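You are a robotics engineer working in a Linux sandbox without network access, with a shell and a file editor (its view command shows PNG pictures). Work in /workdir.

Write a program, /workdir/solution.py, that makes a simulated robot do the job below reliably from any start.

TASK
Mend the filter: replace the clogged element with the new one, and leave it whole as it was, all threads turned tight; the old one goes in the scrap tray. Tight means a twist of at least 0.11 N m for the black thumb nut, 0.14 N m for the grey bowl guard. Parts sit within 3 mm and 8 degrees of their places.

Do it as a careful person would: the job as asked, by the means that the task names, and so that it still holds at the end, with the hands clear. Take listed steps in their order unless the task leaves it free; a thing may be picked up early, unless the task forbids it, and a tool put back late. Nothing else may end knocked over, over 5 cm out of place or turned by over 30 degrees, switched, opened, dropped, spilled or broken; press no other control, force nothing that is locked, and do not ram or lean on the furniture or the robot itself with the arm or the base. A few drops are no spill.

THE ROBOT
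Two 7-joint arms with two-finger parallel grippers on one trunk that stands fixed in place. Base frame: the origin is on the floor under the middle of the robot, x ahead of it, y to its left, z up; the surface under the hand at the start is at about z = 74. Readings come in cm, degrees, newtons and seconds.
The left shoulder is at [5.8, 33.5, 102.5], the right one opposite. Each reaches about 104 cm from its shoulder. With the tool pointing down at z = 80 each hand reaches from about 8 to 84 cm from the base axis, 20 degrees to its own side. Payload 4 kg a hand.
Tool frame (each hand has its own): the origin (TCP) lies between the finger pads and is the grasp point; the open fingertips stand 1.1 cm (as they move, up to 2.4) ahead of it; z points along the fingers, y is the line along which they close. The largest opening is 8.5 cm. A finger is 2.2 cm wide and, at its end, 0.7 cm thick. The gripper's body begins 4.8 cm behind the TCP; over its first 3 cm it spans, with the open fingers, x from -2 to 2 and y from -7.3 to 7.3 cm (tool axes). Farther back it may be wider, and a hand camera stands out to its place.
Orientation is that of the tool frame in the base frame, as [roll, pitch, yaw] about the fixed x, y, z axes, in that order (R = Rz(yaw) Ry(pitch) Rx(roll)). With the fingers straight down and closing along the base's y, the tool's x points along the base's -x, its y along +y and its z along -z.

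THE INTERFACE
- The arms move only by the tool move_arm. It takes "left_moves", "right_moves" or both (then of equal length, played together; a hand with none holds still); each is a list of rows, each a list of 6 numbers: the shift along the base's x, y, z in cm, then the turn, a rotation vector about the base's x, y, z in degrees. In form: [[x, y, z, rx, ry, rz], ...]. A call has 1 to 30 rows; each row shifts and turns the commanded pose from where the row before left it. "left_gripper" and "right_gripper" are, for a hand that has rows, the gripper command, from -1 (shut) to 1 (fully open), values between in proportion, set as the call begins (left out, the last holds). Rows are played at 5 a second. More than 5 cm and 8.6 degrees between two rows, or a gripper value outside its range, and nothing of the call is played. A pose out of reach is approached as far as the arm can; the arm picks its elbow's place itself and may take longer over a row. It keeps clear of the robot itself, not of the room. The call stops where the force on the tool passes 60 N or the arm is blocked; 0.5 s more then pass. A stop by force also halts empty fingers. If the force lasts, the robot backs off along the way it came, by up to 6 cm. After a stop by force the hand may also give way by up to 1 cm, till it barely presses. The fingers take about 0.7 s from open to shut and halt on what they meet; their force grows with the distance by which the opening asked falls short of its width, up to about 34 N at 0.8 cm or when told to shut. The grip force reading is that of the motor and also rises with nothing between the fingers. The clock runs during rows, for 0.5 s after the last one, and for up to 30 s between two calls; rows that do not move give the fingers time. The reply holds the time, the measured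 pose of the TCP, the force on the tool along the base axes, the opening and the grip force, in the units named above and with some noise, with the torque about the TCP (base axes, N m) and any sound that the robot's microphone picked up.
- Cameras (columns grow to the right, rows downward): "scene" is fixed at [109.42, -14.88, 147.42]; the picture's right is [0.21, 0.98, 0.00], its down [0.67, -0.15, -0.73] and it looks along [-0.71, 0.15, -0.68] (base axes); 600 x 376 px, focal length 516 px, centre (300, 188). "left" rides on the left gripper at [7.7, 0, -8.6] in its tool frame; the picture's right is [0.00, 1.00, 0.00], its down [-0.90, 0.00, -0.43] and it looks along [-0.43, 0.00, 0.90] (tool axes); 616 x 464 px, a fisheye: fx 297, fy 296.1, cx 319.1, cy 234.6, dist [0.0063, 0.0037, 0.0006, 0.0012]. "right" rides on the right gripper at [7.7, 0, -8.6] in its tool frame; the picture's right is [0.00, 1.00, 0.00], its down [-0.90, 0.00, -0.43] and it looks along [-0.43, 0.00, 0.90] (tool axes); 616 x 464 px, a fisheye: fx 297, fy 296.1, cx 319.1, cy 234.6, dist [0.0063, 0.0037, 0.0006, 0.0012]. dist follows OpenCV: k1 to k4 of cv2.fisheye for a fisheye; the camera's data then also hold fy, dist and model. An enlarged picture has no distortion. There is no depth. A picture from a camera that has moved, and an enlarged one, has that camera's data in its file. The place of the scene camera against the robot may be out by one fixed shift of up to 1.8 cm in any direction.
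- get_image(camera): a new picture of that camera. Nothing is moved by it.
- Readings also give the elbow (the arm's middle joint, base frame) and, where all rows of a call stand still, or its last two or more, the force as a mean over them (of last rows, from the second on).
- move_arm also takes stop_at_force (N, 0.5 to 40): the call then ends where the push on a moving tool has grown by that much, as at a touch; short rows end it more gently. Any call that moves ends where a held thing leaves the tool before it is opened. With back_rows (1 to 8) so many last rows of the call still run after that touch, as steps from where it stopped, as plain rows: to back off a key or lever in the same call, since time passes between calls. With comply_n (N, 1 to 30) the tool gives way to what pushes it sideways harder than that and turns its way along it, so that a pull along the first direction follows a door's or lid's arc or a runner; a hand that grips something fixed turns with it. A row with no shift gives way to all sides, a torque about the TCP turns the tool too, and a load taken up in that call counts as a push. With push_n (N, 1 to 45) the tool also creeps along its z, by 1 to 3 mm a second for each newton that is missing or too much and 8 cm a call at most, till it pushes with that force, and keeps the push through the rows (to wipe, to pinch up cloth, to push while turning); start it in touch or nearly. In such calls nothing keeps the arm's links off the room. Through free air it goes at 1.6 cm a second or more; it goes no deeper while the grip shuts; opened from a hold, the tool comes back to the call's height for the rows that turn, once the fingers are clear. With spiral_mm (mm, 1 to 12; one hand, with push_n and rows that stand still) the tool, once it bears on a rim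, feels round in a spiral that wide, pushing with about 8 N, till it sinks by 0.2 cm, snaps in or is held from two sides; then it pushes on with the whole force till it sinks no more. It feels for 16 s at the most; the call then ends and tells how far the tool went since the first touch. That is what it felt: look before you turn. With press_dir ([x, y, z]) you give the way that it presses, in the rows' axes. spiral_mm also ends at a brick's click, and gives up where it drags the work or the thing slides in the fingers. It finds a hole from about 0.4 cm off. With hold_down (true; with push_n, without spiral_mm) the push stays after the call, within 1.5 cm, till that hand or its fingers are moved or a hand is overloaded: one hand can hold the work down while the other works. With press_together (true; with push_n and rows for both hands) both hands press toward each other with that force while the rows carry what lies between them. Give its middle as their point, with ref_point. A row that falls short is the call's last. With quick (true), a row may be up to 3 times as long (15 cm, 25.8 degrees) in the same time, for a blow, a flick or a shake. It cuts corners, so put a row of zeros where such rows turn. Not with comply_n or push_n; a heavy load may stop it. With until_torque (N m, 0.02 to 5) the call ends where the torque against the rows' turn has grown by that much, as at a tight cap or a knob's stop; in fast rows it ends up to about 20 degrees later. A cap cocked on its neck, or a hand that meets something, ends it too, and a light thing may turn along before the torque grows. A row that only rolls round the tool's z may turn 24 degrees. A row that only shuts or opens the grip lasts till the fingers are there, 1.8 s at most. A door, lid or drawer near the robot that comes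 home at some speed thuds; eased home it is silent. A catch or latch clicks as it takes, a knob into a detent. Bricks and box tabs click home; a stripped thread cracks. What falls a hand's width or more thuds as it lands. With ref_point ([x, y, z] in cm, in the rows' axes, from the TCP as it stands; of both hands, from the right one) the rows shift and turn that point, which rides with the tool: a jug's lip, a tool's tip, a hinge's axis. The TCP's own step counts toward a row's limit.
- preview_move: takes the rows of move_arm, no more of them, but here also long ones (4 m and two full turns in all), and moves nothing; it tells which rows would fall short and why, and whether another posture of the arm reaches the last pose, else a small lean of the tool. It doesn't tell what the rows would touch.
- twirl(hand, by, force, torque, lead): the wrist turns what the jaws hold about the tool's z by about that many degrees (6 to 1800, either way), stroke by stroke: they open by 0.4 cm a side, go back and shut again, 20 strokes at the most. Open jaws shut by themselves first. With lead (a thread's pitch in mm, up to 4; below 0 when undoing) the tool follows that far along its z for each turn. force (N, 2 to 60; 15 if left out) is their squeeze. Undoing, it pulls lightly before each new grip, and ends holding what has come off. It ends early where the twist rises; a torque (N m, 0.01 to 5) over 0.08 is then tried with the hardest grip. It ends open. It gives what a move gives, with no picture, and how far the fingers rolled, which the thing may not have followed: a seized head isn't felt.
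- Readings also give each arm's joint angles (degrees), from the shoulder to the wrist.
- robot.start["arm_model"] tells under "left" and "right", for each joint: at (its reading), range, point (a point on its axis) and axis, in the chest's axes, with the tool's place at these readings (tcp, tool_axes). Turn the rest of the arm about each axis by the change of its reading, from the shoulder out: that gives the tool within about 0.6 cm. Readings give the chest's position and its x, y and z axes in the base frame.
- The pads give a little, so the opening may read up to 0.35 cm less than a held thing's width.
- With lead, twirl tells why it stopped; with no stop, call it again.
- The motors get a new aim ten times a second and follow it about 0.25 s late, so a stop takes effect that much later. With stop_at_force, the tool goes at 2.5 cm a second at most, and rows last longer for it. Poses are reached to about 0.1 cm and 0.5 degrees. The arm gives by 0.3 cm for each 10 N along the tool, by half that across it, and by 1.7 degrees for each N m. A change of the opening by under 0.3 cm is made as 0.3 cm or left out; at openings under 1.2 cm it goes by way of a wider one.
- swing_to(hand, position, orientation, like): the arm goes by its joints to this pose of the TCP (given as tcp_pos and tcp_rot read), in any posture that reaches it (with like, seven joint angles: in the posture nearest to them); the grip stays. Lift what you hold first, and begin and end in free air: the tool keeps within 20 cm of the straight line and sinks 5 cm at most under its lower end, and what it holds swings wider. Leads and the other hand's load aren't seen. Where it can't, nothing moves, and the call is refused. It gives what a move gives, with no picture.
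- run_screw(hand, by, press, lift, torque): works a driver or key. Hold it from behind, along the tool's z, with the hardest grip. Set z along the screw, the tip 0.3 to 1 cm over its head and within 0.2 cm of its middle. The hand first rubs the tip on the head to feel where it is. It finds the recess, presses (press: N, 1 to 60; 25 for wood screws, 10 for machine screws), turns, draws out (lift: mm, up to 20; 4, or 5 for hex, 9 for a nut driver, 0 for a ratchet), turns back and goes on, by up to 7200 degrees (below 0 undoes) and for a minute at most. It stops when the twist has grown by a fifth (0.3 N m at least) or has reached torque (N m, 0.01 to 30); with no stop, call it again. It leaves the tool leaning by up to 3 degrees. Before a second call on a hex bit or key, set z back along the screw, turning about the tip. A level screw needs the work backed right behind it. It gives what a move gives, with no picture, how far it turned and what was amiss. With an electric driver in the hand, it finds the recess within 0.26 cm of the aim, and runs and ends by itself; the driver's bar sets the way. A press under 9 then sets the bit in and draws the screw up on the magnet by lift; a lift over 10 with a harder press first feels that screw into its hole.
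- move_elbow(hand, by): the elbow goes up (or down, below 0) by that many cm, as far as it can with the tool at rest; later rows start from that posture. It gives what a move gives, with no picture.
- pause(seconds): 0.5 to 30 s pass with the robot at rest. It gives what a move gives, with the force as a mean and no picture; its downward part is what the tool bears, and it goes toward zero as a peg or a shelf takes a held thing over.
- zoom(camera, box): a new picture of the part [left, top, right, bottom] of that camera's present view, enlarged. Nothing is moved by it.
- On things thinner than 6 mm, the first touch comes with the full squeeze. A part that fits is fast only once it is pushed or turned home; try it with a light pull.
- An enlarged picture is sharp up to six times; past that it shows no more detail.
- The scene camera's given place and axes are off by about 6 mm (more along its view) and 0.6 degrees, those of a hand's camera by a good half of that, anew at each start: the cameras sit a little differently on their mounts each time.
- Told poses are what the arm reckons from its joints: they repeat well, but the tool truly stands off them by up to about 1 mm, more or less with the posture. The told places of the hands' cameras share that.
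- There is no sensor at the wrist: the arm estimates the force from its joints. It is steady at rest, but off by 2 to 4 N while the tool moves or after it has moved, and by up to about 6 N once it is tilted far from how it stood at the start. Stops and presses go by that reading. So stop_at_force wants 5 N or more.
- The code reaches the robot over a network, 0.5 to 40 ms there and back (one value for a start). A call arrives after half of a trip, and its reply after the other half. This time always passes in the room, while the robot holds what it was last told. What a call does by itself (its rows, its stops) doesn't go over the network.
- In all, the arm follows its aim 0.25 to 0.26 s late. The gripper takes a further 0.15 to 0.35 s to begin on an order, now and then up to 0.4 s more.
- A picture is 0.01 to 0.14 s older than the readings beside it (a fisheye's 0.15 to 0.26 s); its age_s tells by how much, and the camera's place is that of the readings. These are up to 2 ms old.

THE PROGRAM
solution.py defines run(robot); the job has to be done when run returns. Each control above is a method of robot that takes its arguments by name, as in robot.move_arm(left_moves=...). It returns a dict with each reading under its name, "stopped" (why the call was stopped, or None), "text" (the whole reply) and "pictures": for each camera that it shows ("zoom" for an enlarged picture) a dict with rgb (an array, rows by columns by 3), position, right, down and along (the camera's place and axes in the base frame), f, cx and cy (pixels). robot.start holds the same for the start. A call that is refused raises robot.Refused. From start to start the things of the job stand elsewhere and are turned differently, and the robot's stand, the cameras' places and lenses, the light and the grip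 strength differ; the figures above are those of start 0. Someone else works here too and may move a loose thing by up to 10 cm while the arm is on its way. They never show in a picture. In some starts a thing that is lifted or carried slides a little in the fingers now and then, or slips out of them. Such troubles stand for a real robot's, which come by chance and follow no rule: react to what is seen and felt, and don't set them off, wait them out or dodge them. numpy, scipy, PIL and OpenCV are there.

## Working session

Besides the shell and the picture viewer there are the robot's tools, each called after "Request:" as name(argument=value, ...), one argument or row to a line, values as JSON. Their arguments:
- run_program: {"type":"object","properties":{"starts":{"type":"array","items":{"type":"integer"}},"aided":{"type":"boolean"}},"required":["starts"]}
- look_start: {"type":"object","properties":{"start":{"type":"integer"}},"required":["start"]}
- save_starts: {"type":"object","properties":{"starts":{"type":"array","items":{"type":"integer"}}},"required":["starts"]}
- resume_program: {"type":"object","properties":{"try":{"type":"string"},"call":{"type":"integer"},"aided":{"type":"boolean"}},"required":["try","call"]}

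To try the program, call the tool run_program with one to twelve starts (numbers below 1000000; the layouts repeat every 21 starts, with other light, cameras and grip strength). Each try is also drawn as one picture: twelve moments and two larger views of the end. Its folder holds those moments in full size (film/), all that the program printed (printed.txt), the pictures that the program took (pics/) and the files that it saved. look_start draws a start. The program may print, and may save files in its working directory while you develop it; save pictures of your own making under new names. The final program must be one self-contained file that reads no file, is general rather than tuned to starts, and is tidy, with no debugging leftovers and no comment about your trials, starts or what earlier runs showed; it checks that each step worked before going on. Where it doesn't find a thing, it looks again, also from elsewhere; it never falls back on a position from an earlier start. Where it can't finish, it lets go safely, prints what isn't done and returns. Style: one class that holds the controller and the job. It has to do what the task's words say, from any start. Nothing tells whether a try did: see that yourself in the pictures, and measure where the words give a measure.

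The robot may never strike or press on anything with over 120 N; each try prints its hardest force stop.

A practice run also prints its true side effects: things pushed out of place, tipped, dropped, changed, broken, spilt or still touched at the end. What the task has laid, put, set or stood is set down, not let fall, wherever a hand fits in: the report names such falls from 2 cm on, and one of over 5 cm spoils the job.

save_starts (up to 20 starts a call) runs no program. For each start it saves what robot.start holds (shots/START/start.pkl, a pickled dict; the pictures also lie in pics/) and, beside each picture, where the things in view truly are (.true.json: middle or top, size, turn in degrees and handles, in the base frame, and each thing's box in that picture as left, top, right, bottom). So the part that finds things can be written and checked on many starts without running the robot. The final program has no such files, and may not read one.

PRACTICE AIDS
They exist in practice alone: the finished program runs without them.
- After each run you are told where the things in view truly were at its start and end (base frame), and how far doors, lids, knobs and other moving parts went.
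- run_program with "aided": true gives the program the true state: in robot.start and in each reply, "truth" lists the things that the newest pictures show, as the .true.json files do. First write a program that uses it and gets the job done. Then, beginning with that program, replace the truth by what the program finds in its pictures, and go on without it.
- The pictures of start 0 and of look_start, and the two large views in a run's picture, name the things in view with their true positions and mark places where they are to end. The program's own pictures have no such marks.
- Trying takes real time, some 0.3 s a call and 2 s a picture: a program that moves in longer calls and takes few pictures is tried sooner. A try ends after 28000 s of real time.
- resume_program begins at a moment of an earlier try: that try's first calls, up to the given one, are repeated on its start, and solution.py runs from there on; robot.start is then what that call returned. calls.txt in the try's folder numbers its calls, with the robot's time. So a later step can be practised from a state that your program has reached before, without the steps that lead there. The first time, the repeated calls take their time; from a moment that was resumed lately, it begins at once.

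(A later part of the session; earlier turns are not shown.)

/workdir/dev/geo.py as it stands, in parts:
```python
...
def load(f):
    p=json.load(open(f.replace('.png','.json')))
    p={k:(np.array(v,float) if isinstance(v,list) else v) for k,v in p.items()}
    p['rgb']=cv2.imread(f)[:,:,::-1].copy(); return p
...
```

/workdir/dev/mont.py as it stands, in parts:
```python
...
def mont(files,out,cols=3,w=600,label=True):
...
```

```bash
cd /workdir; cat dev/geo.py dev/mont.py; grep -l -E "MOVED|LOST" runs/01[78]_*/printed.txt; grep -E "MOVED|LOST" runs/01[78]_*/printed.txt; grep -E "^ *[0-9.]* *held" runs/01[78]_*/printed.txt | head -150
```

```text
import numpy as np, cv2, json, glob
def load(f):
    p=json.load(open(f.replace('.png','.json')))
    p={k:(np.array(v,float) if isinstance(v,list) else v) for k,v in p.items()}
    p['rgb']=cv2.imread(f)[:,:,::-1].copy(); return p
def project(p,X):
    d=np.asarray(X,float)-p['position']; x,y,z=d@p['right'],d@p['down'],d@p['along']
    if p.get('model')=='fisheye':
        r=np.hypot(x,y)+1e-9; th=np.arctan2(r,z); k=p['dist']
        t=th*(1+k[0]*th**2+k[1]*th**4+k[2]*th**6+k[3]*th**8)
        return np.stack([p['cx']+p['f']*t*x/r,p['cy']+p['fy']*t*y/r],-1)
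    return np.stack([p['cx']+p['f']*x/z,p['cy']+p['f']*y/z],-1)
def plan(p,c,z,half,res):
    g=np.arange(-half,half+res/2,res); X,Y=np.meshgrid(c[0]+g,c[1]+g)
    uv=project(p,np.stack([X,Y,np.full_like(X,z)],-1)).astype(np.float32)
    return cv2.remap(p['rgb'],uv[...,0]-.5,uv[...,1]-.5,cv2.INTER_LINEAR)
import sys,cv2,numpy as np
def mont(files,out,cols=3,w=600,label=True):
    ims=[]
    for f in files:
        im=cv2.imread(f) if isinstance(f,str) else f
        s=w/im.shape[1]; im=cv2.resize(im,None,fx=s,fy=s,interpolation=cv2.INTER_AREA if s<1 else cv2.INTER_CUBIC)
        if label and isinstance(f,str): cv2.putText(im,'/'.join(f.split('/')[-3::2]),(4,14),0,0.45,(0,255,0),1)
        ims.append(im[:,:w])
    rows=[]
    for i in range(0,len(ims),cols):
        r=ims[i:i+cols]; h=max(x.shape[0] for x in r)
        r=[cv2.copyMakeBorder(x,0,h-x.shape[0],0,w-x.shape[1],0) for x in r]
        while len(r)<cols: r.append(np.zeros_like(r[0]))
        rows.append(np.hstack(r))
    cv2.imwrite(out,np.vstack(rows))
if __name__=='__main__':
    mont(sys.argv[3:],'/workdir/pics/m.png',int(sys.argv[1]),int(sys.argv[2]))
runs/018_start19/printed.txt
runs/018_start19/printed.txt:LOST grey bowl guard t 81.8 [57.0, -3.98, 95.34] yaw 154 F [1.1, 0.4, -0.3] Tz 0.07 w 3.7 0.0 j7 99.7 el [38.78, -29.71, 128.59] stopped in row 10 (right hand): the held thing left the tool; the comm
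runs/017_start0/printed.txt:  held grey bowl guard lifted t 84.2 off [-0.04 -0.04 -0.  ] tilt 0 w 4.76
runs/017_start0/printed.txt:  held grey bowl guard over table t 87.6 off [-0.03  0.03 -0.04] tilt 0 w 4.76
runs/017_start0/printed.txt:  held clear filter cover lifted t 100.7 off [-0.01 -0.06  0.23] tilt 0 w 3.92
runs/017_start0/printed.txt:  held clear filter cover over table t 104.7 off [-0.   -0.    0.27] tilt 0 w 3.92
runs/017_start0/printed.txt:  held black thumb nut lifted t 244.2 off [-0.02 -0.06 -0.  ] tilt 0 w 2.24
runs/017_start0/printed.txt:  held black thumb nut over table t 247.6 off [-0.02  0.01  0.01] tilt 0 w 2.24
runs/017_start0/printed.txt:  held blue baffle lifted t 259.6 off [ 0.01  0.03 -0.02] tilt 0 w 3.08
runs/017_start0/printed.txt:  held blue baffle over table t 262.9 off [-0.05 -0.01 -0.04] tilt 0 w 3.08
runs/017_start0/printed.txt:  held clogged element lifted t 276.1 off [ 0.04 -0.06 -0.01] tilt 0 w 2.49
runs/017_start0/printed.txt:  held clogged element over table t 281.1 off [ 0.04 -0.06 -0.03] tilt 0 w 2.49
runs/017_start0/printed.txt:  held new element gripped t 296.0 off [-0.06  0.01  0.01] tilt 0 w 2.44
runs/017_start0/printed.txt:  held new element over filter t 299.5 off [-0.1  -0.01 -0.  ] tilt 0 w 2.44
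runs/017_start0/printed.txt:  held blue baffle gripped t 312.4 off [ 0.01  0.01 -0.07] tilt 0 w 3.08
runs/017_start0/printed.txt:  held blue baffle over filter t 315.8 off [ 0.01 -0.05 -0.06] tilt 1 w 3.08
runs/017_start0/printed.txt:  held black thumb nut gripped t 331.5 off [-0.04 -0.    0.03] tilt 0 w 2.24
runs/017_start0/printed.txt:  held black thumb nut over filter t 334.9 off [-0.07 -0.01  0.01] tilt 0 w 2.24
runs/017_start0/printed.txt:  held clear filter cover gripped t 475.3 off [-0.07 -0.03  0.08] tilt 0 w 3.92
runs/017_start0/printed.txt:  held clear filter cover over filter t 479.4 off [-0.04 -0.06  0.07] tilt 0 w 3.92
runs/017_start0/printed.txt:  held grey bowl guard gripped t 498.0 off [ 0.06  0.03 -0.23] tilt 3 w 4.76
runs/017_start0/printed.txt:  held grey bowl guard over filter t 501.2 off [ 0.11  0.04 -0.26] tilt 3 w 4.76
runs/017_start7/printed.txt:  held grey bowl guard lifted t 89.5 off [-0.08 -0.   -0.01] tilt 1 w 4.76
runs/017_start7/printed.txt:  held grey bowl guard over table t 93.6 off [-0.04 -0.04 -0.01] tilt 0 w 4.76
runs/017_start7/printed.txt:  held clear filter cover lifted t 108.4 off [0.04 0.   0.05] tilt 0 w 3.95
runs/017_start7/printed.txt:  held clear filter cover over table t 111.9 off [-0.03  0.    0.03] tilt 0 w 3.95
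runs/017_start7/printed.txt:  held black thumb nut lifted t 259.7 off [ 0.01 -0.03  0.02] tilt 0 w 2.24
runs/017_start7/printed.txt:  held black thumb nut over table t 263.0 off [-0.02 -0.08  0.02] tilt 0 w 2.24
runs/017_start7/printed.txt:  held blue baffle lifted t 277.0 off [-0.04 -0.07 -0.04] tilt 0 w 3.01
runs/017_start7/printed.txt:  held blue baffle over table t 280.4 off [-0.02  0.01  0.02] tilt 0 w 3.01
runs/017_start7/printed.txt:  held clogged element lifted t 294.6 off [-0.01  0.01  0.01] tilt 0 w 2.42
runs/017_start7/printed.txt:  held clogged element over table t 299.7 off [ 0.04 -0.02 -0.03] tilt 0 w 2.42
runs/017_start7/printed.txt:  held new element gripped t 315.7 off [ 0.09 -0.03  0.03] tilt 0 w 2.45
runs/017_start7/printed.txt:  held new element over filter t 321.1 off [0.1  0.01 0.01] tilt 0 w 2.45
runs/017_start7/printed.txt:  held blue baffle gripped t 339.1 off [-0.   -0.02 -0.05] tilt 0 w 3.01
runs/017_start7/printed.txt:  held blue baffle over filter t 342.4 off [-0.07 -0.04 -0.06] tilt 0 w 3.01
runs/017_start7/printed.txt:  held black thumb nut gripped t 357.0 off [ 0.03 -0.04 -0.07] tilt 0 w 2.24
runs/017_start7/printed.txt:  held black thumb nut over filter t 360.3 off [ 0.09 -0.02 -0.09] tilt 0 w 2.24
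runs/017_start7/printed.txt:  held clear filter cover gripped t 499.2 off [-0.02 -0.   -0.01] tilt 0 w 3.95
runs/017_start7/printed.txt:  held clear filter cover over filter t 502.7 off [-0.02 -0.03 -0.04] tilt 0 w 3.95
runs/017_start7/printed.txt:  held grey bowl guard gripped t 519.9 off [ 0.04 -0.01  0.07] tilt 0 w 4.76
runs/017_start7/printed.txt:  held grey bowl guard over filter t 524.0 off [ 0.05 -0.05  0.12] tilt 0 w 4.76
runs/018_start1/printed.txt:  held grey bowl guard lifted t 85.7 off [-0.08  0.03  0.1 ] tilt 0 w 4.77
runs/018_start1/printed.txt:  held grey bowl guard over table t 89.3 off [-0.    0.01  0.05] tilt 0 w 4.77
runs/018_start1/printed.txt:  held clear filter cover lifted t 104.0 off [-0.05  0.04 -0.08] tilt 0 w 3.99
runs/018_start1/printed.txt:  held clear filter cover over table t 107.2 off [-0.    0.07 -0.09] tilt 0 w 3.99
runs/018_start1/printed.txt:  held black thumb nut lifted t 244.3 off [-0.15  0.05  0.01] tilt 0 w 2.25
runs/018_start1/printed.txt:  held black thumb nut over table t 248.2 off [-0.13  0.02  0.03] tilt 0 w 2.25
runs/018_start1/printed.txt:  held blue baffle lifted t 259.1 off [0.   0.04 0.02] tilt 0 w 3.0
runs/018_start1/printed.txt:  held blue baffle over table t 262.4 off [ 0.08 -0.03 -0.05] tilt 0 w 3.0
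runs/018_start1/printed.txt:  held clogged element lifted t 274.9 off [-0.    0.02  0.03] tilt 0 w 2.43
runs/018_start1/printed.txt:  held clogged element over table t 280.1 off [-0.01  0.03 -0.01] tilt 0 w 2.43
runs/018_start1/printed.txt:  held new element gripped t 297.4 off [ 0.    0.05 -0.03] tilt 0 w 2.49
runs/018_start1/printed.txt:  held new element over filter t 300.8 off [-0.01  0.08 -0.07] tilt 0 w 2.49
runs/018_start1/printed.txt:  held blue baffle gripped t 319.3 off [ 0.04  0.01 -0.04] tilt 0 w 3.0
runs/018_start1/printed.txt:  held blue baffle over filter t 322.9 off [ 0.12 -0.02  0.04] tilt 0 w 3.0
runs/018_start1/printed.txt:  held black thumb nut gripped t 336.8 off [-0.02  0.06  0.02] tilt 0 w 2.25
runs/018_start1/printed.txt:  held black thumb nut over filter t 340.3 off [-0.02 -0.01 -0.01] tilt 0 w 2.25
runs/018_start1/printed.txt:  held clear filter cover gripped t 475.7 off [ 0.06  0.07 -0.05] tilt 0 w 3.99
runs/018_start1/printed.txt:  held clear filter cover over filter t 479.4 off [ 0.    0.06 -0.05] tilt 0 w 3.99
runs/018_start1/printed.txt:  held grey bowl guard gripped t 497.9 off [-0.08  0.03  0.01] tilt 0 w 4.77
runs/018_start1/printed.txt:  held grey bowl guard over filter t 501.6 off [ 0.04  0.03 -0.  ] tilt 0 w 4.77
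runs/018_start10/printed.txt:  held grey bowl guard lifted t 81.4 off [ 0.05 -0.07 -0.02] tilt 0 w 4.76
runs/018_start10/printed.txt:  held grey bowl guard over table t 85.3 off [ 0.03 -0.08 -0.  ] tilt 0 w 4.76
runs/018_start10/printed.txt:  held clear filter cover lifted t 99.2 off [ 0.01 -0.06 -0.07] tilt 0 w 3.96
runs/018_start10/printed.txt:  held clear filter cover over table t 102.9 off [ 0.    0.03 -0.02] tilt 0 w 3.96
runs/018_start10/printed.txt:  held black thumb nut lifted t 238.7 off [-0.01  0.05  0.  ] tilt 0 w 2.24
runs/018_start10/printed.txt:  held black thumb nut over table t 242.3 off [ 0.02 -0.04  0.02] tilt 0 w 2.24
runs/018_start10/printed.txt:  held blue baffle lifted t 255.7 off [-0.14  0.01 -0.02] tilt 0 w 3.08
runs/018_start10/printed.txt:  held blue baffle over table t 259.1 off [-0.08  0.02  0.05] tilt 0 w 3.08
runs/018_start10/printed.txt:  held clogged element lifted t 273.9 off [ 0.    0.02 -0.03] tilt 0 w 2.48
runs/018_start10/printed.txt:  held clogged element over table t 279.0 off [-0.02 -0.08 -0.02] tilt 0 w 2.48
runs/018_start10/printed.txt:  held new element gripped t 292.9 off [ 0.05 -0.   -0.  ] tilt 0 w 2.44
runs/018_start10/printed.txt:  held new element over filter t 297.6 off [ 0.11  0.05 -0.01] tilt 0 w 2.44
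runs/018_start10/printed.txt:  held blue baffle gripped t 315.3 off [-0.07 -0.08  0.04] tilt 0 w 3.08
runs/018_start10/printed.txt:  held blue baffle over filter t 319.1 off [ 0.02 -0.03  0.07] tilt 0 w 3.08
runs/018_start10/printed.txt:  held black thumb nut gripped t 334.5 off [-0.04 -0.03 -0.03] tilt 0 w 2.24
runs/018_start10/printed.txt:  held black thumb nut over filter t 337.9 off [ 0.    0.03 -0.  ] tilt 0 w 2.24
runs/018_start10/printed.txt:  held clear filter cover gripped t 469.2 off [ 0.06 -0.05  0.03] tilt 0 w 3.96
runs/018_start10/printed.txt:  held clear filter cover over filter t 473.3 off [ 0.06 -0.04  0.06] tilt 0 w 3.96
runs/018_start10/printed.txt:  held grey bowl guard gripped t 490.0 off [-0.01 -0.02  0.01] tilt 0 w 4.76
runs/018_start10/printed.txt:  held grey bowl guard over filter t 494.1 off [-0.01 -0.04 -0.02] tilt 0 w 4.76
runs/018_start11/printed.txt:  held grey bowl guard lifted t 85.2 off [-0.06 -0.    0.04] tilt 0 w 4.76
runs/018_start11/printed.txt:  held grey bowl guard over table t 89.2 off [ 0.04 -0.02  0.06] tilt 0 w 4.76
runs/018_start11/printed.txt:  held clear filter cover lifted t 103.5 off [ 0.05 -0.02 -0.03] tilt 0 w 4.0
runs/018_start11/printed.txt:  held clear filter cover over table t 106.9 off [ 0.09  0.03 -0.04] tilt 0 w 4.0
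runs/018_start11/printed.txt:  held black thumb nut lifted t 243.9 off [ 0.03 -0.03  0.  ] tilt 0 w 2.23
runs/018_start11/printed.txt:  held black thumb nut over table t 247.6 off [-0.02 -0.02  0.02] tilt 0 w 2.23
runs/018_start11/printed.txt:  held blue baffle lifted t 261.9 off [-0.06  0.01  0.02] tilt 0 w 3.04
runs/018_start11/printed.txt:  held blue baffle over table t 265.2 off [ 0.01 -0.03 -0.04] tilt 0 w 3.04
runs/018_start11/printed.txt:  held clogged element lifted t 279.9 off [0.03 0.   0.01] tilt 0 w 2.44
runs/018_start11/printed.txt:  held clogged element over table t 285.0 off [ 0.06  0.01 -0.  ] tilt 0 w 2.44
runs/018_start11/printed.txt:  held new element gripped t 299.7 off [ 0.01 -0.02 -0.  ] tilt 0 w 2.49
runs/018_start11/printed.txt:  held new element over filter t 303.0 off [-0.1   0.02 -0.05] tilt 0 w 2.49
runs/018_start11/printed.txt:  held blue baffle gripped t 319.2 off [ 0.01 -0.02 -0.06] tilt 0 w 2.99
runs/018_start11/printed.txt:  held blue baffle over filter t 322.5 off [0.01 0.01 0.04] tilt 0 w 2.99
runs/018_start11/printed.txt:  held black thumb nut gripped t 338.7 off [ 0.16 -0.02 -0.06] tilt 0 w 2.23
runs/018_start11/printed.txt:  held black thumb nut over filter t 342.0 off [ 0.08 -0.01 -0.01] tilt 0 w 2.23
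runs/018_start11/printed.txt:  held clear filter cover gripped t 474.7 off [0.14 0.01 0.  ] tilt 0 w 3.97
runs/018_start11/printed.txt:  held clear filter cover over filter t 478.4 off [ 0.07  0.08 -0.01] tilt 0 w 3.97
runs/018_start11/printed.txt:  held grey bowl guard gripped t 496.3 off [-0.1   0.06  0.05] tilt 0 w 4.76
runs/018_start11/printed.txt:  held grey bowl guard over filter t 500.2 off [-0.11  0.02  0.06] tilt 0 w 4.76
runs/018_start13/printed.txt:  held grey bowl guard lifted t 87.5 off [0.19 0.04 0.04] tilt 0 w 4.76
runs/018_start13/printed.txt:  held grey bowl guard over table t 91.4 off [ 0.16 -0.04  0.06] tilt 0 w 4.76
runs/018_start13/printed.txt:  held clear filter cover lifted t 105.7 off [-0.04 -0.06  0.08] tilt 0 w 4.0
runs/018_start13/printed.txt:  held clear filter cover over table t 109.4 off [-0.03 -0.01  0.03] tilt 0 w 4.0
runs/018_start13/printed.txt:  held black thumb nut lifted t 250.8 off [ 0.    0.04 -0.13] tilt 0 w 2.23
runs/018_start13/printed.txt:  held black thumb nut over table t 254.5 off [ 0.07 -0.02 -0.12] tilt 0 w 2.23
runs/018_start13/printed.txt:  held blue baffle lifted t 268.0 off [ 0.01 -0.05 -0.08] tilt 0 w 3.08
runs/018_start13/printed.txt:  held blue baffle over table t 271.3 off [ 0.05 -0.02 -0.04] tilt 0 w 3.08
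runs/018_start13/printed.txt:  held clogged element lifted t 285.2 off [ 0.02 -0.01  0.01] tilt 0 w 2.48
runs/018_start13/printed.txt:  held clogged element over table t 290.3 off [-0.01 -0.04  0.01] tilt 0 w 2.48
runs/018_start13/printed.txt:  held new element gripped t 309.1 off [ 0.06 -0.05 -0.07] tilt 0 w 2.44
runs/018_start13/printed.txt:  held new element over filter t 312.7 off [-0.01 -0.12 -0.1 ] tilt 0 w 2.44
runs/018_start13/printed.txt:  held blue baffle gripped t 331.8 off [ 0.05  0.03 -0.06] tilt 0 w 3.04
runs/018_start13/printed.txt:  held blue baffle over filter t 335.1 off [0.07 0.01 0.  ] tilt 1 w 3.04
runs/018_start13/printed.txt:  held black thumb nut gripped t 349.9 off [ 0.03  0.02 -0.02] tilt 0 w 2.23
runs/018_start13/printed.txt:  held black thumb nut over filter t 353.3 off [ 0.02  0.03 -0.05] tilt 0 w 2.23
runs/018_start13/printed.txt:  held clear filter cover gripped t 491.5 off [-0.05 -0.02  0.07] tilt 0 w 4.0
runs/018_start13/printed.txt:  held clear filter cover over filter t 495.2 off [-0.03 -0.01  0.06] tilt 0 w 4.0
runs/018_start13/printed.txt:  held grey bowl guard gripped t 514.6 off [0.12 0.03 0.04] tilt 0 w 4.76
runs/018_start13/printed.txt:  held grey bowl guard over filter t 518.5 off [0.16 0.04 0.08] tilt 0 w 4.76
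runs/018_start17/printed.txt:  held grey bowl guard lifted t 85.8 off [ 0.01 -0.07  0.01] tilt 0 w 4.77
runs/018_start17/printed.txt:  held grey bowl guard over table t 90.0 off [0.03 0.06 0.05] tilt 0 w 4.77
runs/018_start17/printed.txt:  held clear filter cover lifted t 104.7 off [ 0.    0.03 -0.04] tilt 0 w 3.95
runs/018_start17/printed.txt:  held clear filter cover over table t 108.3 off [ 0.04 -0.01 -0.03] tilt 0 w 3.95
runs/018_start17/printed.txt:  held black thumb nut lifted t 249.4 off [-0.07 -0.04 -0.01] tilt 0 w 2.24
runs/018_start17/printed.txt:  held black thumb nut over table t 252.6 off [-0.11  0.    0.04] tilt 0 w 2.24
runs/018_start17/printed.txt:  held blue baffle lifted t 264.2 off [ 0.02 -0.02  0.03] tilt 0 w 3.08
runs/018_start17/printed.txt:  held blue baffle over table t 267.5 off [ 0.03 -0.05  0.03] tilt 0 w 3.08
runs/018_start17/printed.txt:  held clogged element lifted t 282.2 off [-0.09  0.01 -0.09] tilt 0 w 2.49
runs/018_start17/printed.txt:  held clogged element over table t 286.6 off [-0.03  0.01 -0.14] tilt 0 w 2.49
runs/018_start17/printed.txt:  held new element gripped t 300.5 off [-0.11 -0.01  0.04] tilt 0 w 2.43
runs/018_start17/printed.txt:  held new element over filter t 304.8 off [-0.06  0.03  0.04] tilt 0 w 2.43
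runs/018_start17/printed.txt:  held blue baffle gripped t 317.8 off [ 0.02 -0.01 -0.07] tilt 0 w 3.08
runs/018_start17/printed.txt:  held blue baffle over filter t 321.0 off [ 0.02 -0.04  0.01] tilt 0 w 3.08
runs/018_start17/printed.txt:  held black thumb nut gripped t 334.9 off [-0.04  0.04  0.02] tilt 0 w 2.24
runs/018_start17/printed.txt:  held black thumb nut over filter t 338.4 off [-0.04 -0.02  0.01] tilt 0 w 2.24
runs/018_start17/printed.txt:  held clear filter cover gripped t 476.7 off [-0.    0.03  0.05] tilt 0 w 3.91
runs/018_start17/printed.txt:  held clear filter cover over filter t 480.5 off [0.02 0.01 0.46] tilt 1 w 3.91
runs/018_start17/printed.txt:  held grey bowl guard gripped t 499.7 off [-0.01 -0.02 -0.01] tilt 0 w 4.77
runs/018_start17/printed.txt:  held grey bowl guard over filter t 503.8 off [ 0.01  0.   -0.06] tilt 0 w 4.77
runs/018_start2/printed.txt:  held grey bowl guard lifted t 80.0 off [-0.06 -0.08 -0.05] tilt 0 w 4.77
runs/018_start2/printed.txt:  held grey bowl guard over table t 83.9 off [-0.08  0.01  0.02] tilt 0 w 4.77
runs/018_start2/printed.txt:  held clear filter cover lifted t 98.3 off [-0.04 -0.06  0.12] tilt 0 w 3.96
runs/018_start2/printed.txt:  held clear filter cover over table t 102.0 off [-0.05 -0.02  0.13] tilt 0 w 3.96
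runs/018_start2/printed.txt:  held black thumb nut lifted t 233.9 off [-0.03  0.01  0.05] tilt 0 w 2.26
runs/018_start2/printed.txt:  held black thumb nut over table t 237.5 off [-0.08 -0.05 -0.  ] tilt 0 w 2.26
runs/018_start2/printed.txt:  held blue baffle lifted t 250.9 off [ 0.01 -0.01  0.07] tilt 0 w 3.07
runs/018_start2/printed.txt:  held blue baffle over table t 254.2 off [-0.   -0.01  0.05] tilt 0 w 3.07
runs/018_start2/printed.txt:  held clogged element lifted t 268.2 off [ 0.06 -0.01 -0.02] tilt 0 w 2.48
runs/018_start2/printed.txt:  held clogged element over table t 273.2 off [-0.01  0.03  0.06] tilt 0 w 2.48
```

```bash
cd /workdir; ls runs/018_start6/pics | head -130 | grep png | tr '\n' ' '; python3 - <<'E'
import json
l=json.load(open('runs/018_start6/log.json'))
for i,e in enumerate(l): print(i,e['tag'],e['p'],e['rot'])
print(json.dumps(l[0]['truth'])[:3000])
E
ls -la --time-style=full-iso runs/018_start*/printed.txt
```

```text
000_left.png 000_right.png 000_scene.png 004_right.png 006_right.png 008_right.png 009_zoom.png 012_right.png 013_zoom.png 015_right.png 016_zoom.png 019_right.png 020_zoom.png 024_zoom.png 054_zoom.png 058_zoom.png 064_zoom.png 073_zoom.png 076_zoom.png 082_zoom.png 162_zoom.png 165_zoom.png 171_zoom.png 178_zoom.png 182_zoom.png 187_zoom.png 195_zoom.png 197_right.png 200_zoom.png 204_right.png 206_right.png 209_zoom.png 215_zoom.png 218_zoom.png 224_zoom.png 226_right.png 228_zoom.png 232_zoom.png 235_zoom.png 243_zoom.png 245_right.png 247_zoom.png 251_zoom.png 254_zoom.png 318_zoom.png 322_right.png 324_zoom.png 330_zoom.png 333_zoom.png 340_zoom.png 343_right.png 345_zoom.png 351_zoom.png 354_zoom.png 384_zoom.png 385_right.png 0 survey [47.99, -5.95, 107.99] [-180.0, 10.2, 179.9]
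1 above [62.23, -4.35, 95.92] [180.0, -0.2, 162.4]
2 round [62.22, -4.31, 94.0] [-180.0, -0.1, 161.9]
3 calib [62.22, -4.31, 94.0] [-180.0, -0.1, 161.9]
4 round [62.28, -4.29, 90.02] [179.9, 0.1, 72.0]
5 calib [62.28, -4.29, 90.02] [179.9, 0.1, 72.0]
6 round [62.26, -4.32, 94.0] [-179.8, 0.1, -17.9]
7 calib [62.26, -4.32, 94.0] [-179.8, 0.1, -17.9]
8 round [62.21, -4.32, 90.01] [-179.9, 0.2, -108.1]
9 calib [62.21, -4.32, 90.01] [-179.9, 0.2, -108.1]
10 on grey bowl guard [62.23, -4.33, 90.02] [179.8, 0.2, 117.1]
11 held grey bowl guard lifted [62.21, -4.31, 95.3] [179.9, 0.0, 151.2]
12 held grey bowl guard over table [42.35, 9.85, 82.27] [-179.9, 0.1, 139.8]
13 on clear filter cover [62.24, -4.33, 90.0] [179.9, 0.0, 117.1]
14 held clear filter cover lifted [62.17, -4.31, 92.89] [179.9, 0.0, 117.1]
15 held clear filter cover over table [42.37, -1.54, 82.06] [-179.9, 0.0, 130.7]
16 on black thumb nut [62.19, -4.29, 90.39] [179.9, -0.2, 117.2]
17 held black thumb nut lifted [62.17, -4.35, 88.54] [179.9, 0.1, 151.0]
18 held black thumb nut over table [48.77, -6.47, 78.1] [-179.8, -0.1, 121.7]
19 on blue baffle [62.16, -4.32, 89.99] [180.0, 0.2, 117.1]
20 held blue baffle lifted [62.25, -4.25, 88.49] [180.0, 0.3, 116.7]
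21 held blue baffle over table [52.3, 5.6, 78.01] [179.9, 0.0, 129.6]
22 on clogged element [62.26, -4.34, 89.92] [-179.9, 0.0, 116.9]
23 held clogged element lifted [62.19, -4.28, 89.41] [179.7, 0.0, 117.2]
24 tray [59.98, -17.25, 92.02] [179.5, 0.1, 106.5]
25 held clogged element over table [60.02, -17.28, 79.29] [179.7, 0.1, 106.4]
26 in tray [59.93, -17.25, 91.98] [179.9, 0.1, 105.9]
27 far new element [75.52, -6.41, 89.99] [-180.0, -8.1, 20.8]
28 near new element [75.57, -6.44, 81.75] [-180.0, -8.1, 20.8]
29 held new element gripped [75.31, -6.53, 77.46] [-179.7, -8.4, 20.8]
30 held new element over filter [61.91, -4.36, 89.54] [-179.6, -8.4, 20.7]
31 fitted new element [61.93, -4.28, 90.01] [179.6, -8.3, 20.9]
32 far blue baffle [52.14, 5.66, 90.01] [179.8, 0.0, 129.9]
33 near blue baffle [52.11, 5.67, 79.32] [179.8, 0.0, 129.8]
34 held blue baffle gripped [52.23, 5.7, 76.48] [179.8, 0.0, 130.2]
35 held blue baffle over filter [62.3, -4.35, 88.55] [179.8, -0.2, 142.4]
36 fitted blue baffle [62.13, -4.33, 90.01] [180.0, 0.0, 141.9]
37 far black thumb nut [48.71, -6.68, 89.99] [180.0, -0.1, 121.5]
38 near black thumb nut [48.7, -6.66, 79.68] [-179.9, -0.2, 121.5]
39 held black thumb nut gripped [48.81, -6.56, 76.52] [-179.9, -0.2, 121.5]
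40 held black thumb nut over filter [62.23, -4.23, 88.53] [-179.8, 0.1, 142.2]
41 fitted black thumb nut [62.1, -4.3, 90.33] [-179.8, 0.1, -97.1]
42 far clear filter cover [42.36, -1.51, 90.1] [180.0, 0.1, 130.5]
43 near clear filter cover [42.36, -1.53, 87.34] [-180.0, 0.1, 130.4]
44 held clear filter cover gripped [42.39, -1.63, 80.61] [180.0, 0.1, 130.9]
45 held clear filter cover over filter [62.13, -4.37, 92.85] [179.6, 0.3, 142.0]
46 fitted clear filter cover [62.18, -4.36, 90.03] [-179.8, -0.1, 142.5]
47 far grey bowl guard [42.45, 9.68, 89.99] [-179.8, 0.0, 140.0]
48 near grey bowl guard [42.41, 9.65, 86.28] [-179.8, -0.1, 140.0]
49 held grey bowl guard gripped [42.43, 9.77, 80.82] [-179.9, 0.4, 139.5]
50 held grey bowl guard over filter [62.2, -4.2, 95.43] [-179.9, 0.4, 141.7]
51 fitted grey bowl guard [62.13, -4.37, 94.48] [-180.0, -0.1, -96.9]
52 end [62.13, -4.37, 94.48] [-180.0, -0.1, -96.9]
[{"name": "new element", "centre": [75.6, -6.5, 75.6], "size": [2.5, 2.5, 3.2], "yaw": 138.0, "tilt": 0, "foot_top_z": [74.0, 77.2]}, {"name": "blue baffle", "centre": [62.2, -4.3, 83.4], "size": [3.1, 3.1, 0.9], "yaw": -45.0, "tilt": 0, "foot_top_z": [83.0, 83.9]}, {"name": "clear filter cover", "centre": [62.2, -4.3, 83.0], "size": [4.0, 4.0, 8.8], "yaw": -45.0, "tilt": 0, "foot_top_z": [78.6, 87.4]}, {"name": "grey bowl guard", "centre": [62.2, -4.3, 82.7], "size": [5.6, 5.6, 7.8], "yaw": -45.0, "tilt": 0, "foot_top_z": [78.8, 86.6]}, {"name": "clogged element", "centre": [62.2, -4.3, 81.4], "size": [2.5, 2.5, 3.2], "yaw": -45.0, "tilt": 0, "foot_top_z": [79.8, 83.0]}, {"name": "scrap tray", "top": [60.0, -17.3, 74.4], "size": [11.4, 9.4], "yaw": 63.0}, {"name": "scrap tray", "centre": [60.0, -17.3, 75.4], "size": [12.0, 10.0, 2.8], "yaw": 63.0, "tilt": 0, "foot_top_z":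 [74.0, 76.8]}, {"name": "leaflet", "centre": [79.8, 8.9, 87.3], "size": [42.0, 19.3, 26.5], "yaw": -45.0, "tilt": 0, "foot_top_z": [74.0, 100.5]}]
-rw-r--r-- 1 agent agent 6511 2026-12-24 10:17:11.912659894 +0000 runs/018_start1/printed.txt
-rw-r--r-- 1 agent agent 6348 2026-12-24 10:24:52.500639209 +0000 runs/018_start10/printed.txt
-rw-r--r-- 1 agent agent 6459 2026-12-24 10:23:38.744642521 +0000 runs/018_start11/printed.txt
-rw-r--r-- 1 agent agent 6418 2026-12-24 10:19:34.016653512 +0000 runs/018_start13/printed.txt
-rw-r--r-- 1 agent agent 6506 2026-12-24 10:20:08.316651971 +0000 runs/018_start17/printed.txt
-rw-r--r-- 1 agent agent 1123 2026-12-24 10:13:01.740671128 +0000 runs/018_start19/printed.txt
-rw-r--r-- 1 agent agent 6422 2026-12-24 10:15:59.400663150 +0000 runs/018_start2/printed.txt
-rw-r--r-- 1 agent agent 6344 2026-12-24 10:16:03.752662955 +0000 runs/018_start3/printed.txt
-rw-r--r-- 1 agent agent 6754 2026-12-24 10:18:08.864657336 +0000 runs/018_start5/printed.txt
-rw-r--r-- 1 agent agent 6460 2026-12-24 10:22:37.236645284 +0000 runs/018_start6/printed.txt
-rw-r--r-- 1 agent agent 6410 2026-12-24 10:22:08.488646575 +0000 runs/018_start8/printed.txt
-rw-r--r-- 1 agent agent 5330 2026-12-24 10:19:55.079935764 +0000 runs/018_start9/printed.txt
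```

```bash
cd /workdir; python3 - <<'E'
import sys,glob; sys.path.insert(0,'dev')
from mont import mont
fs=[]
for s in (6,9,2):
    f=sorted(glob.glob(f'runs/018_start{s}/pics/*.png'))
    fs+= [x for x in f if '000_scene' in x]+[x for x in f if '000_right' in x]+f[3:5]
mont(fs,'pics/m.png',4,480)
E
```

```text
(no output)
```

View /workdir/pics/m.png

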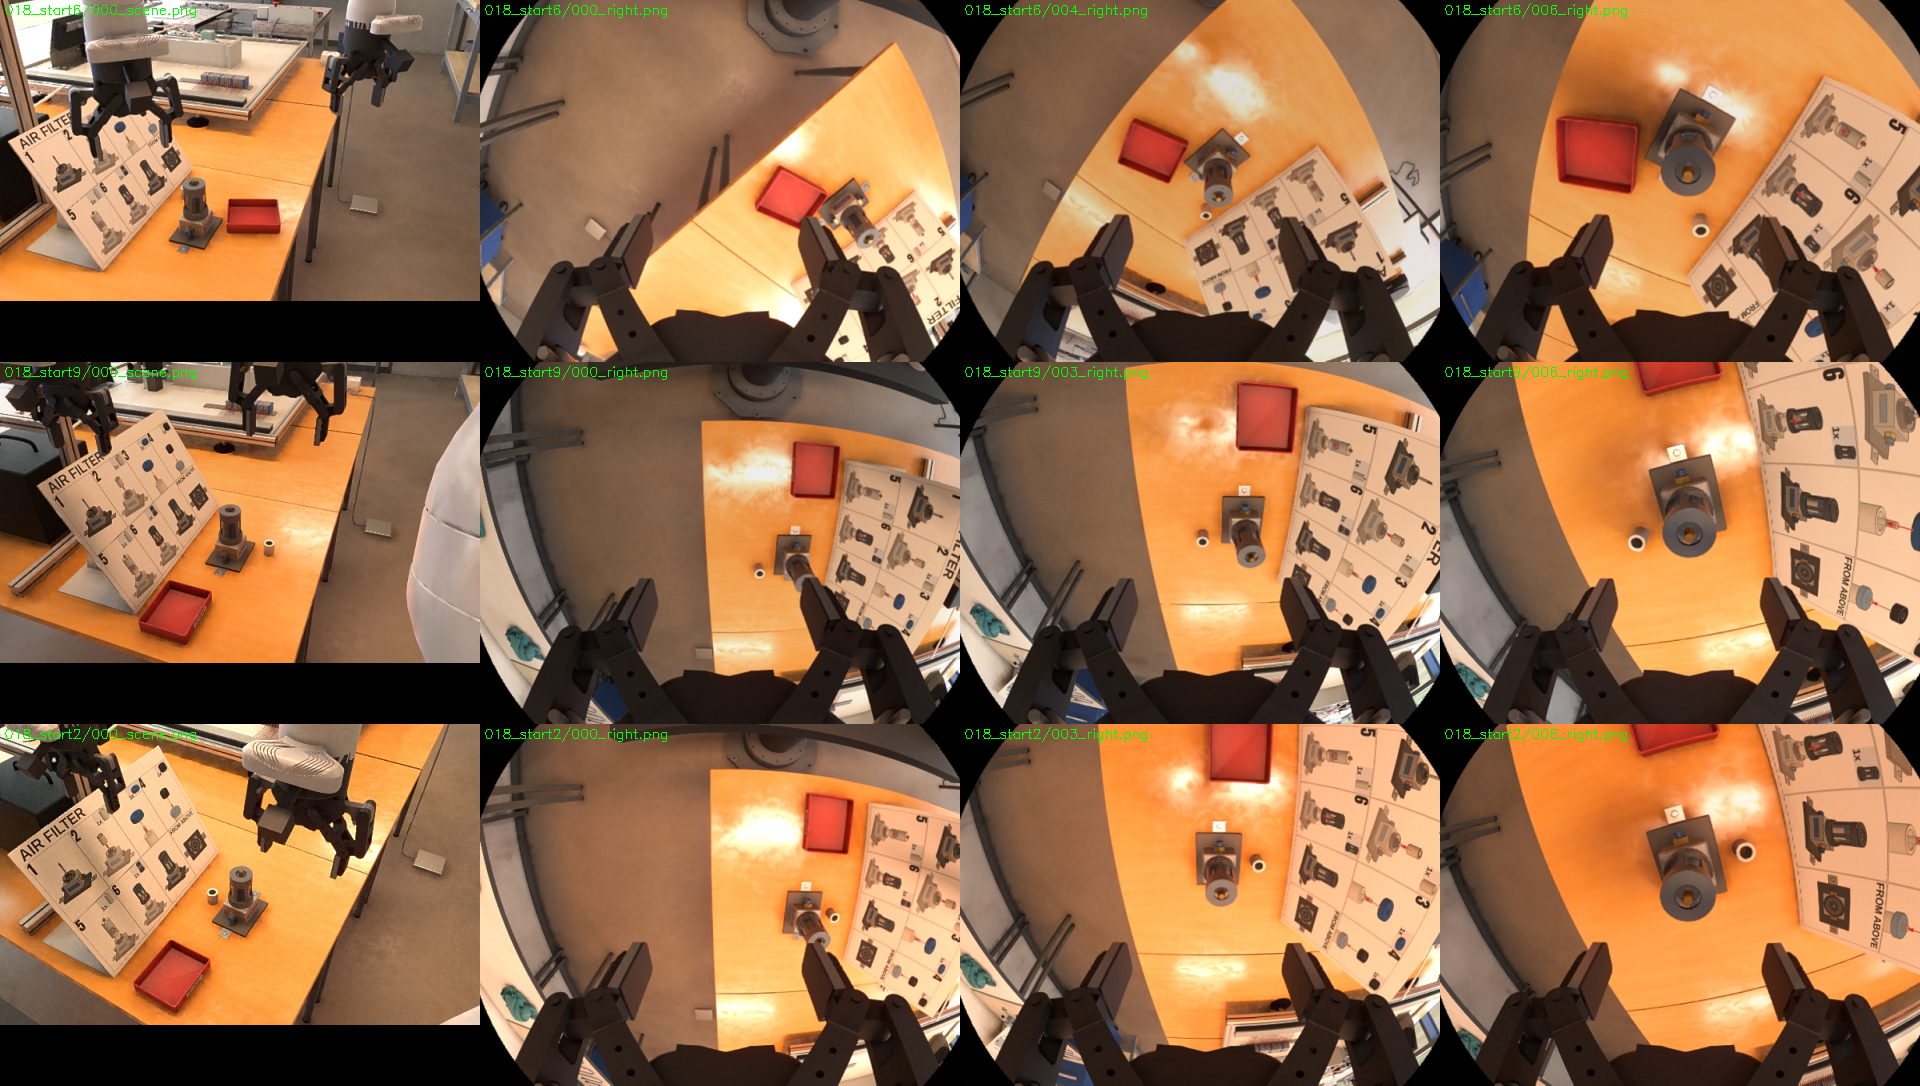

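```bash
cd /workdir; cat > dev/data.py <<'E'
import json,glob,numpy as np,sys
sys.path.insert(0,'/workdir/dev')
from geo import load
from scipy.spatial.transform import Rotation as Rot
RUNS=sorted(glob.glob('/workdir/runs/01[78]_start*'),key=lambda s:int(s.split('start')[1]))
def entries(run):
    fs=sorted(glob.glob(run+'/pics/*.png'))[3:]
    L=json.load(open(run+'/log.json'))
    for f,e in zip(fs,L):
        e['file']=f; e['R']=Rot.from_euler('xyz',e['rot'],degrees=True).as_matrix(); e['p']=np.array(e['p'])
        e['T']={t['name']:t for t in (e['truth'] or []) if 'centre' in t}
    return L
E
python3 - <<'E'
import sys,glob; sys.path.insert(0,'dev')
from mont import mont
from data import *
L=entries('runs/018_start6')
fs=[e['file'] for e in L if 'zoom' in e['file']]
print([e['tag'] for e in L if 'zoom' in e['file']])
mont(fs,'pics/m.png',8,240)
E
```

```text
['calib', 'calib', 'calib', 'calib', 'on grey bowl guard', 'held grey bowl guard lifted', 'held grey bowl guard over table', 'on clear filter cover', 'held clear filter cover lifted', 'held clear filter cover over table', 'on black thumb nut', 'held black thumb nut lifted', 'held black thumb nut over table', 'on blue baffle', 'held blue baffle lifted', 'held blue baffle over table', 'on clogged element', 'held clogged element lifted', 'held clogged element over table', 'near new element', 'held new element gripped', 'held new element over filter', 'fitted new element', 'near blue baffle', 'held blue baffle gripped', 'held blue baffle over filter', 'fitted blue baffle', 'near black thumb nut', 'held black thumb nut gripped', 'held black thumb nut over filter', 'fitted black thumb nut', 'near clear filter cover', 'held clear filter cover gripped', 'held clear filter cover over filter', 'fitted clear filter cover',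 'near grey bowl guard', 'held grey bowl guard gripped', 'held grey bowl guard over filter', 'fitted grey bowl guard']
```

View /workdir/pics/m.png

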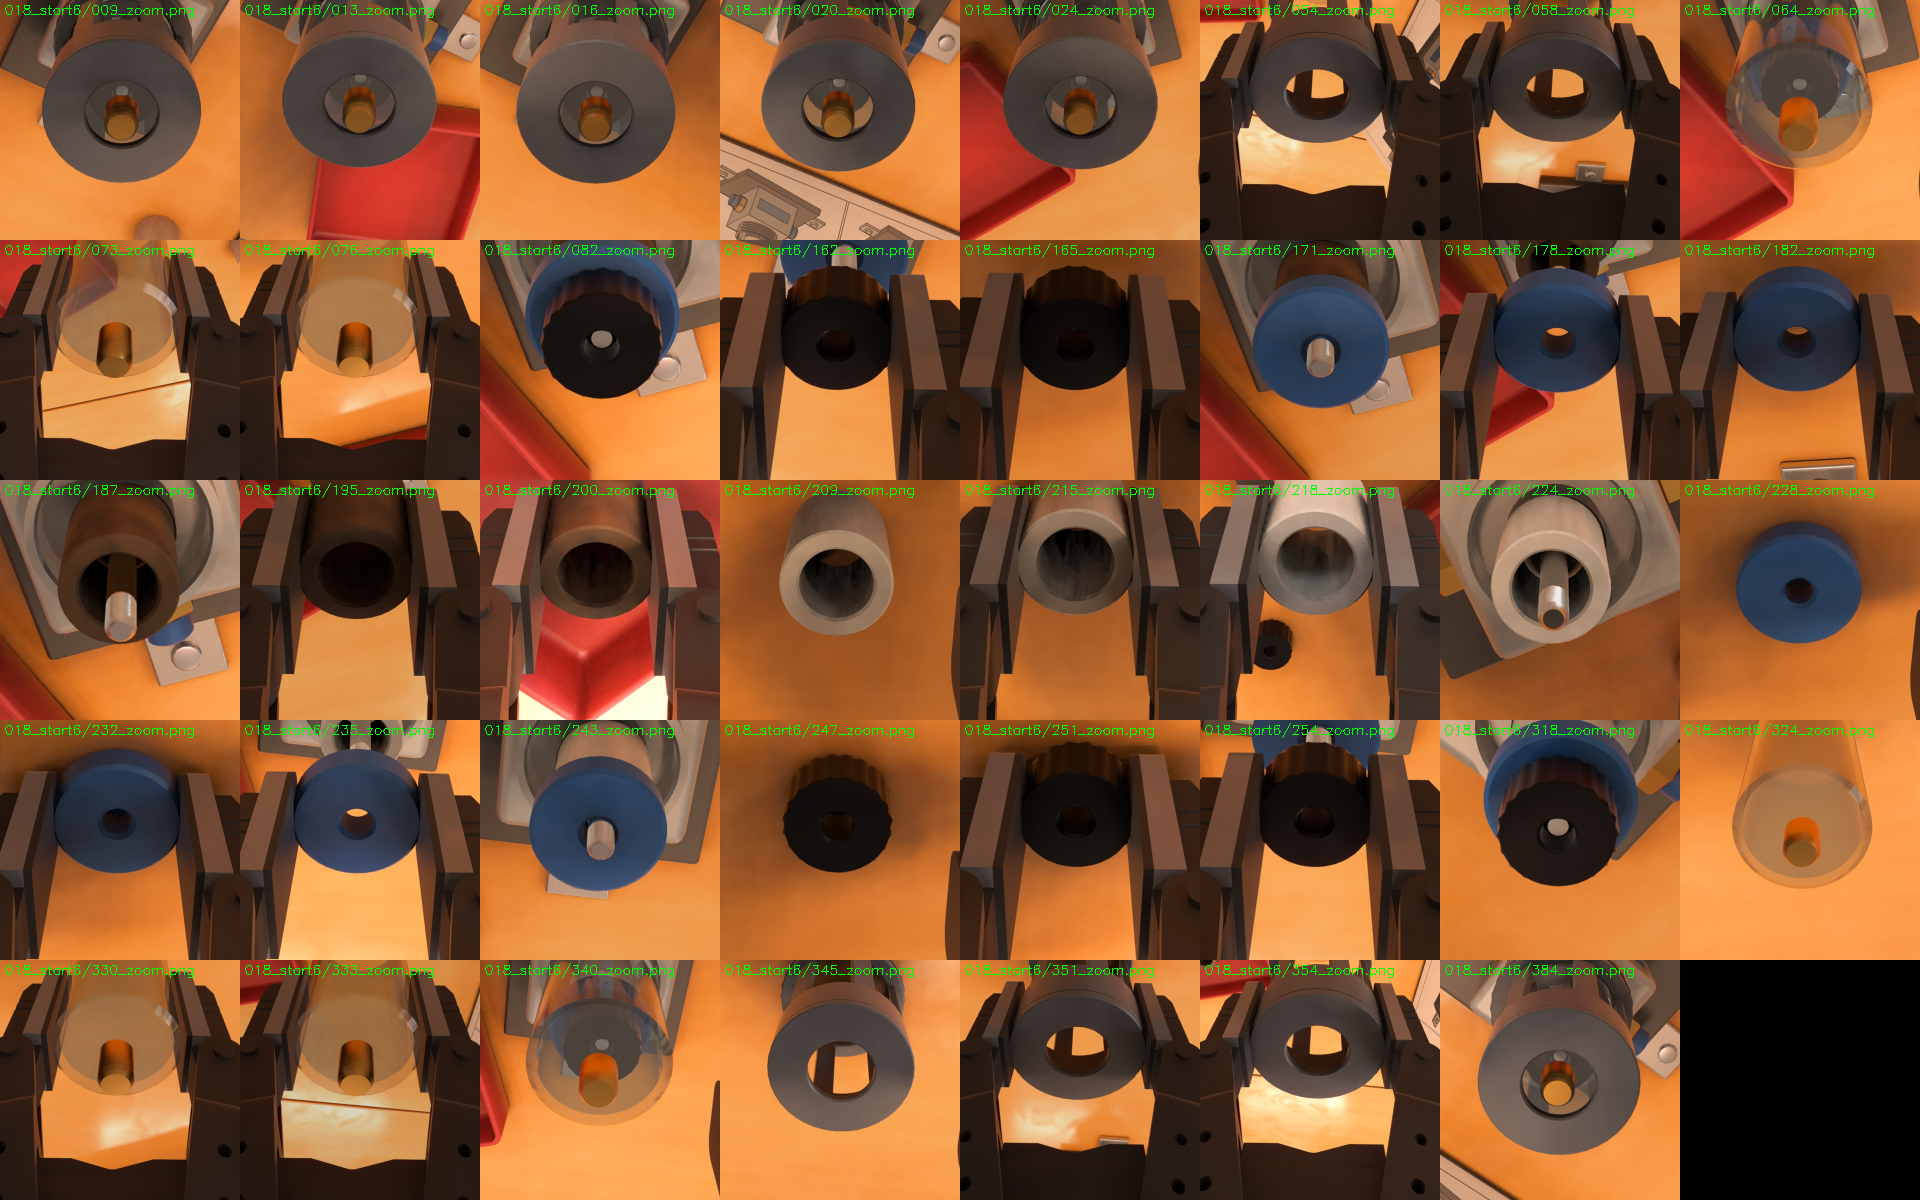

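```bash
cd /workdir; python3 - <<'E'
import sys,glob,json; sys.path.insert(0,'dev')
from data import *
for run in RUNS:
    s=int(run.split('start')[1]); L=entries(run)
    T0={}
    for f in glob.glob(f'shots/{s}/pics/*.true.json'):
        j=json.load(open(f)); j=j if isinstance(j,list) else j.get('things',j)
        for t in j:
            if 'centre' in t: T0[t['name']]=t
    out=[]
    for name in ('new element','scrap tray','leaflet'):
        c=np.array(T0[name]['centre']) if name in T0 else None
        for e in L:
            if e['tag'].startswith('held new'): 
                if name=='new element': break
            if name in e['T']:
                n=np.array(e['T'][name]['centre'])
                if c is not None and np.linalg.norm(n-c)>.3: out.append((name,e['tag'],e['t'],c.tolist(),n.tolist()))
                c=n
    print(s,T0['grey bowl guard']['centre'][:2],T0['grey bowl guard']['yaw'],'E',T0['new element']['centre'][:2],'tray',T0['scrap tray']['centre'][:2],out)
E
cat runs/018_start19/printed.txt; tail -8 runs/018_start19/calls.txt | cut -c1-300
```

```text
0 [57.0, 6.0] 0.0 E [56.9, -4.9] tray [36.0, 9.0] []
1 [62.2, -4.3] -45.0 E [76.7, -11.7] tray [49.5, 12.7] []
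2 [57.0, -4.0] 0.0 E [56.9, 3.4] tray [36.0, -1.0] []
3 [62.2, 2.8] -45.0 E [57.4, -10.5] tray [49.5, 19.8] []
5 [65.8, -7.8] -45.0 E [65.5, -23.0] tray [53.0, 9.2] []
6 [62.2, -4.3] -45.0 E [75.6, -6.5] tray [60.0, -17.3] []
7 [65.8, -0.7] -45.0 E [84.7, -9.5] tray [53.0, 16.3] []
8 [65.8, -7.8] -45.0 E [76.0, -9.7] tray [53.0, 9.2] []
9 [62.0, 1.0] 0.0 E [65.4, -7.2] tray [41.0, 4.0] []
10 [57.0, -4.0] 0.0 E [61.5, 2.4] tray [36.0, -1.0] []
11 [62.2, -4.3] -45.0 E [68.5, -13.3] tray [49.5, 12.7] []
13 [65.8, -7.8] -45.0 E [76.4, -21.2] tray [53.0, 9.2] []
{'nut': array([ 49., -15.]), 'baffle': array([ 61., -17.]), 'cover': array([ 41., -14.]), 'guard': array([ 70., -17.])}
 pull 717 dz 0.00 t 65.1 [57.04, -4.03, 86.01] yaw 154 F [2.4, -0.9, -4.8] Tz -0.12 w 4.75 29.4 j7 94.8 el [41.71, -30.3, 124.69] 
 pull 956 dz 0.33 t 79.2 [57.03, -4.03, 86.43] yaw 154 F [-0.8, 0.3, -2.1] Tz -0.07 w 4.75 29.8 j7 95.5 el [41.2, -30.2, 125.32] 
got grey bowl guard t 79.2 [57.03, -4.03, 86.43] yaw 154 F [-0.8, 0.3, -2.1] Tz -0.07 w 4.75 29.8 j7 95.5 el [41.2, -30.2, 125.32] 
   STOP 81.8 stopped in row 10 (right hand): the held thing left the tool; the commanded pose is now the measured one
LOST grey bowl guard t 81.8 [57.0, -3.98, 95.34] yaw 154 F [1.1, 0.4, -0.3] Tz 0.07 w 3.7 0.0 j7 99.7 el [38.78, -29.71, 128.59] stopped in row 10 (right hand): the held thing left the tool; the comm
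  at once {'name': 'grey bowl guard', 'centre': [57.0, -4.0, 83.1], 'size': [5.6, 5.6, 7.8], 'yaw': -136.0, 'tilt': 0, 'foot_top_z': [79.2, 87.0]}
  later {'name': 'grey bowl guard', 'centre': [57.0, -4.0, 83.1], 'size': [5.6, 5.6, 7.8], 'yaw': -136.0, 'tilt': 0, 'foot_top_z': [79.2, 87.0]}
45 77.7 s move_arm
46 79.2 s move_arm
47 81.8 s move_arm
48 81.9 s get_image
49 84.4 s pause
50 84.4 s get_image
51 85.6 s move_arm
52 85.6 s get_imageTraceback (most recent call last):
  File "<stdin>", line 20, in <module>
KeyError: 'scrap tray'
```

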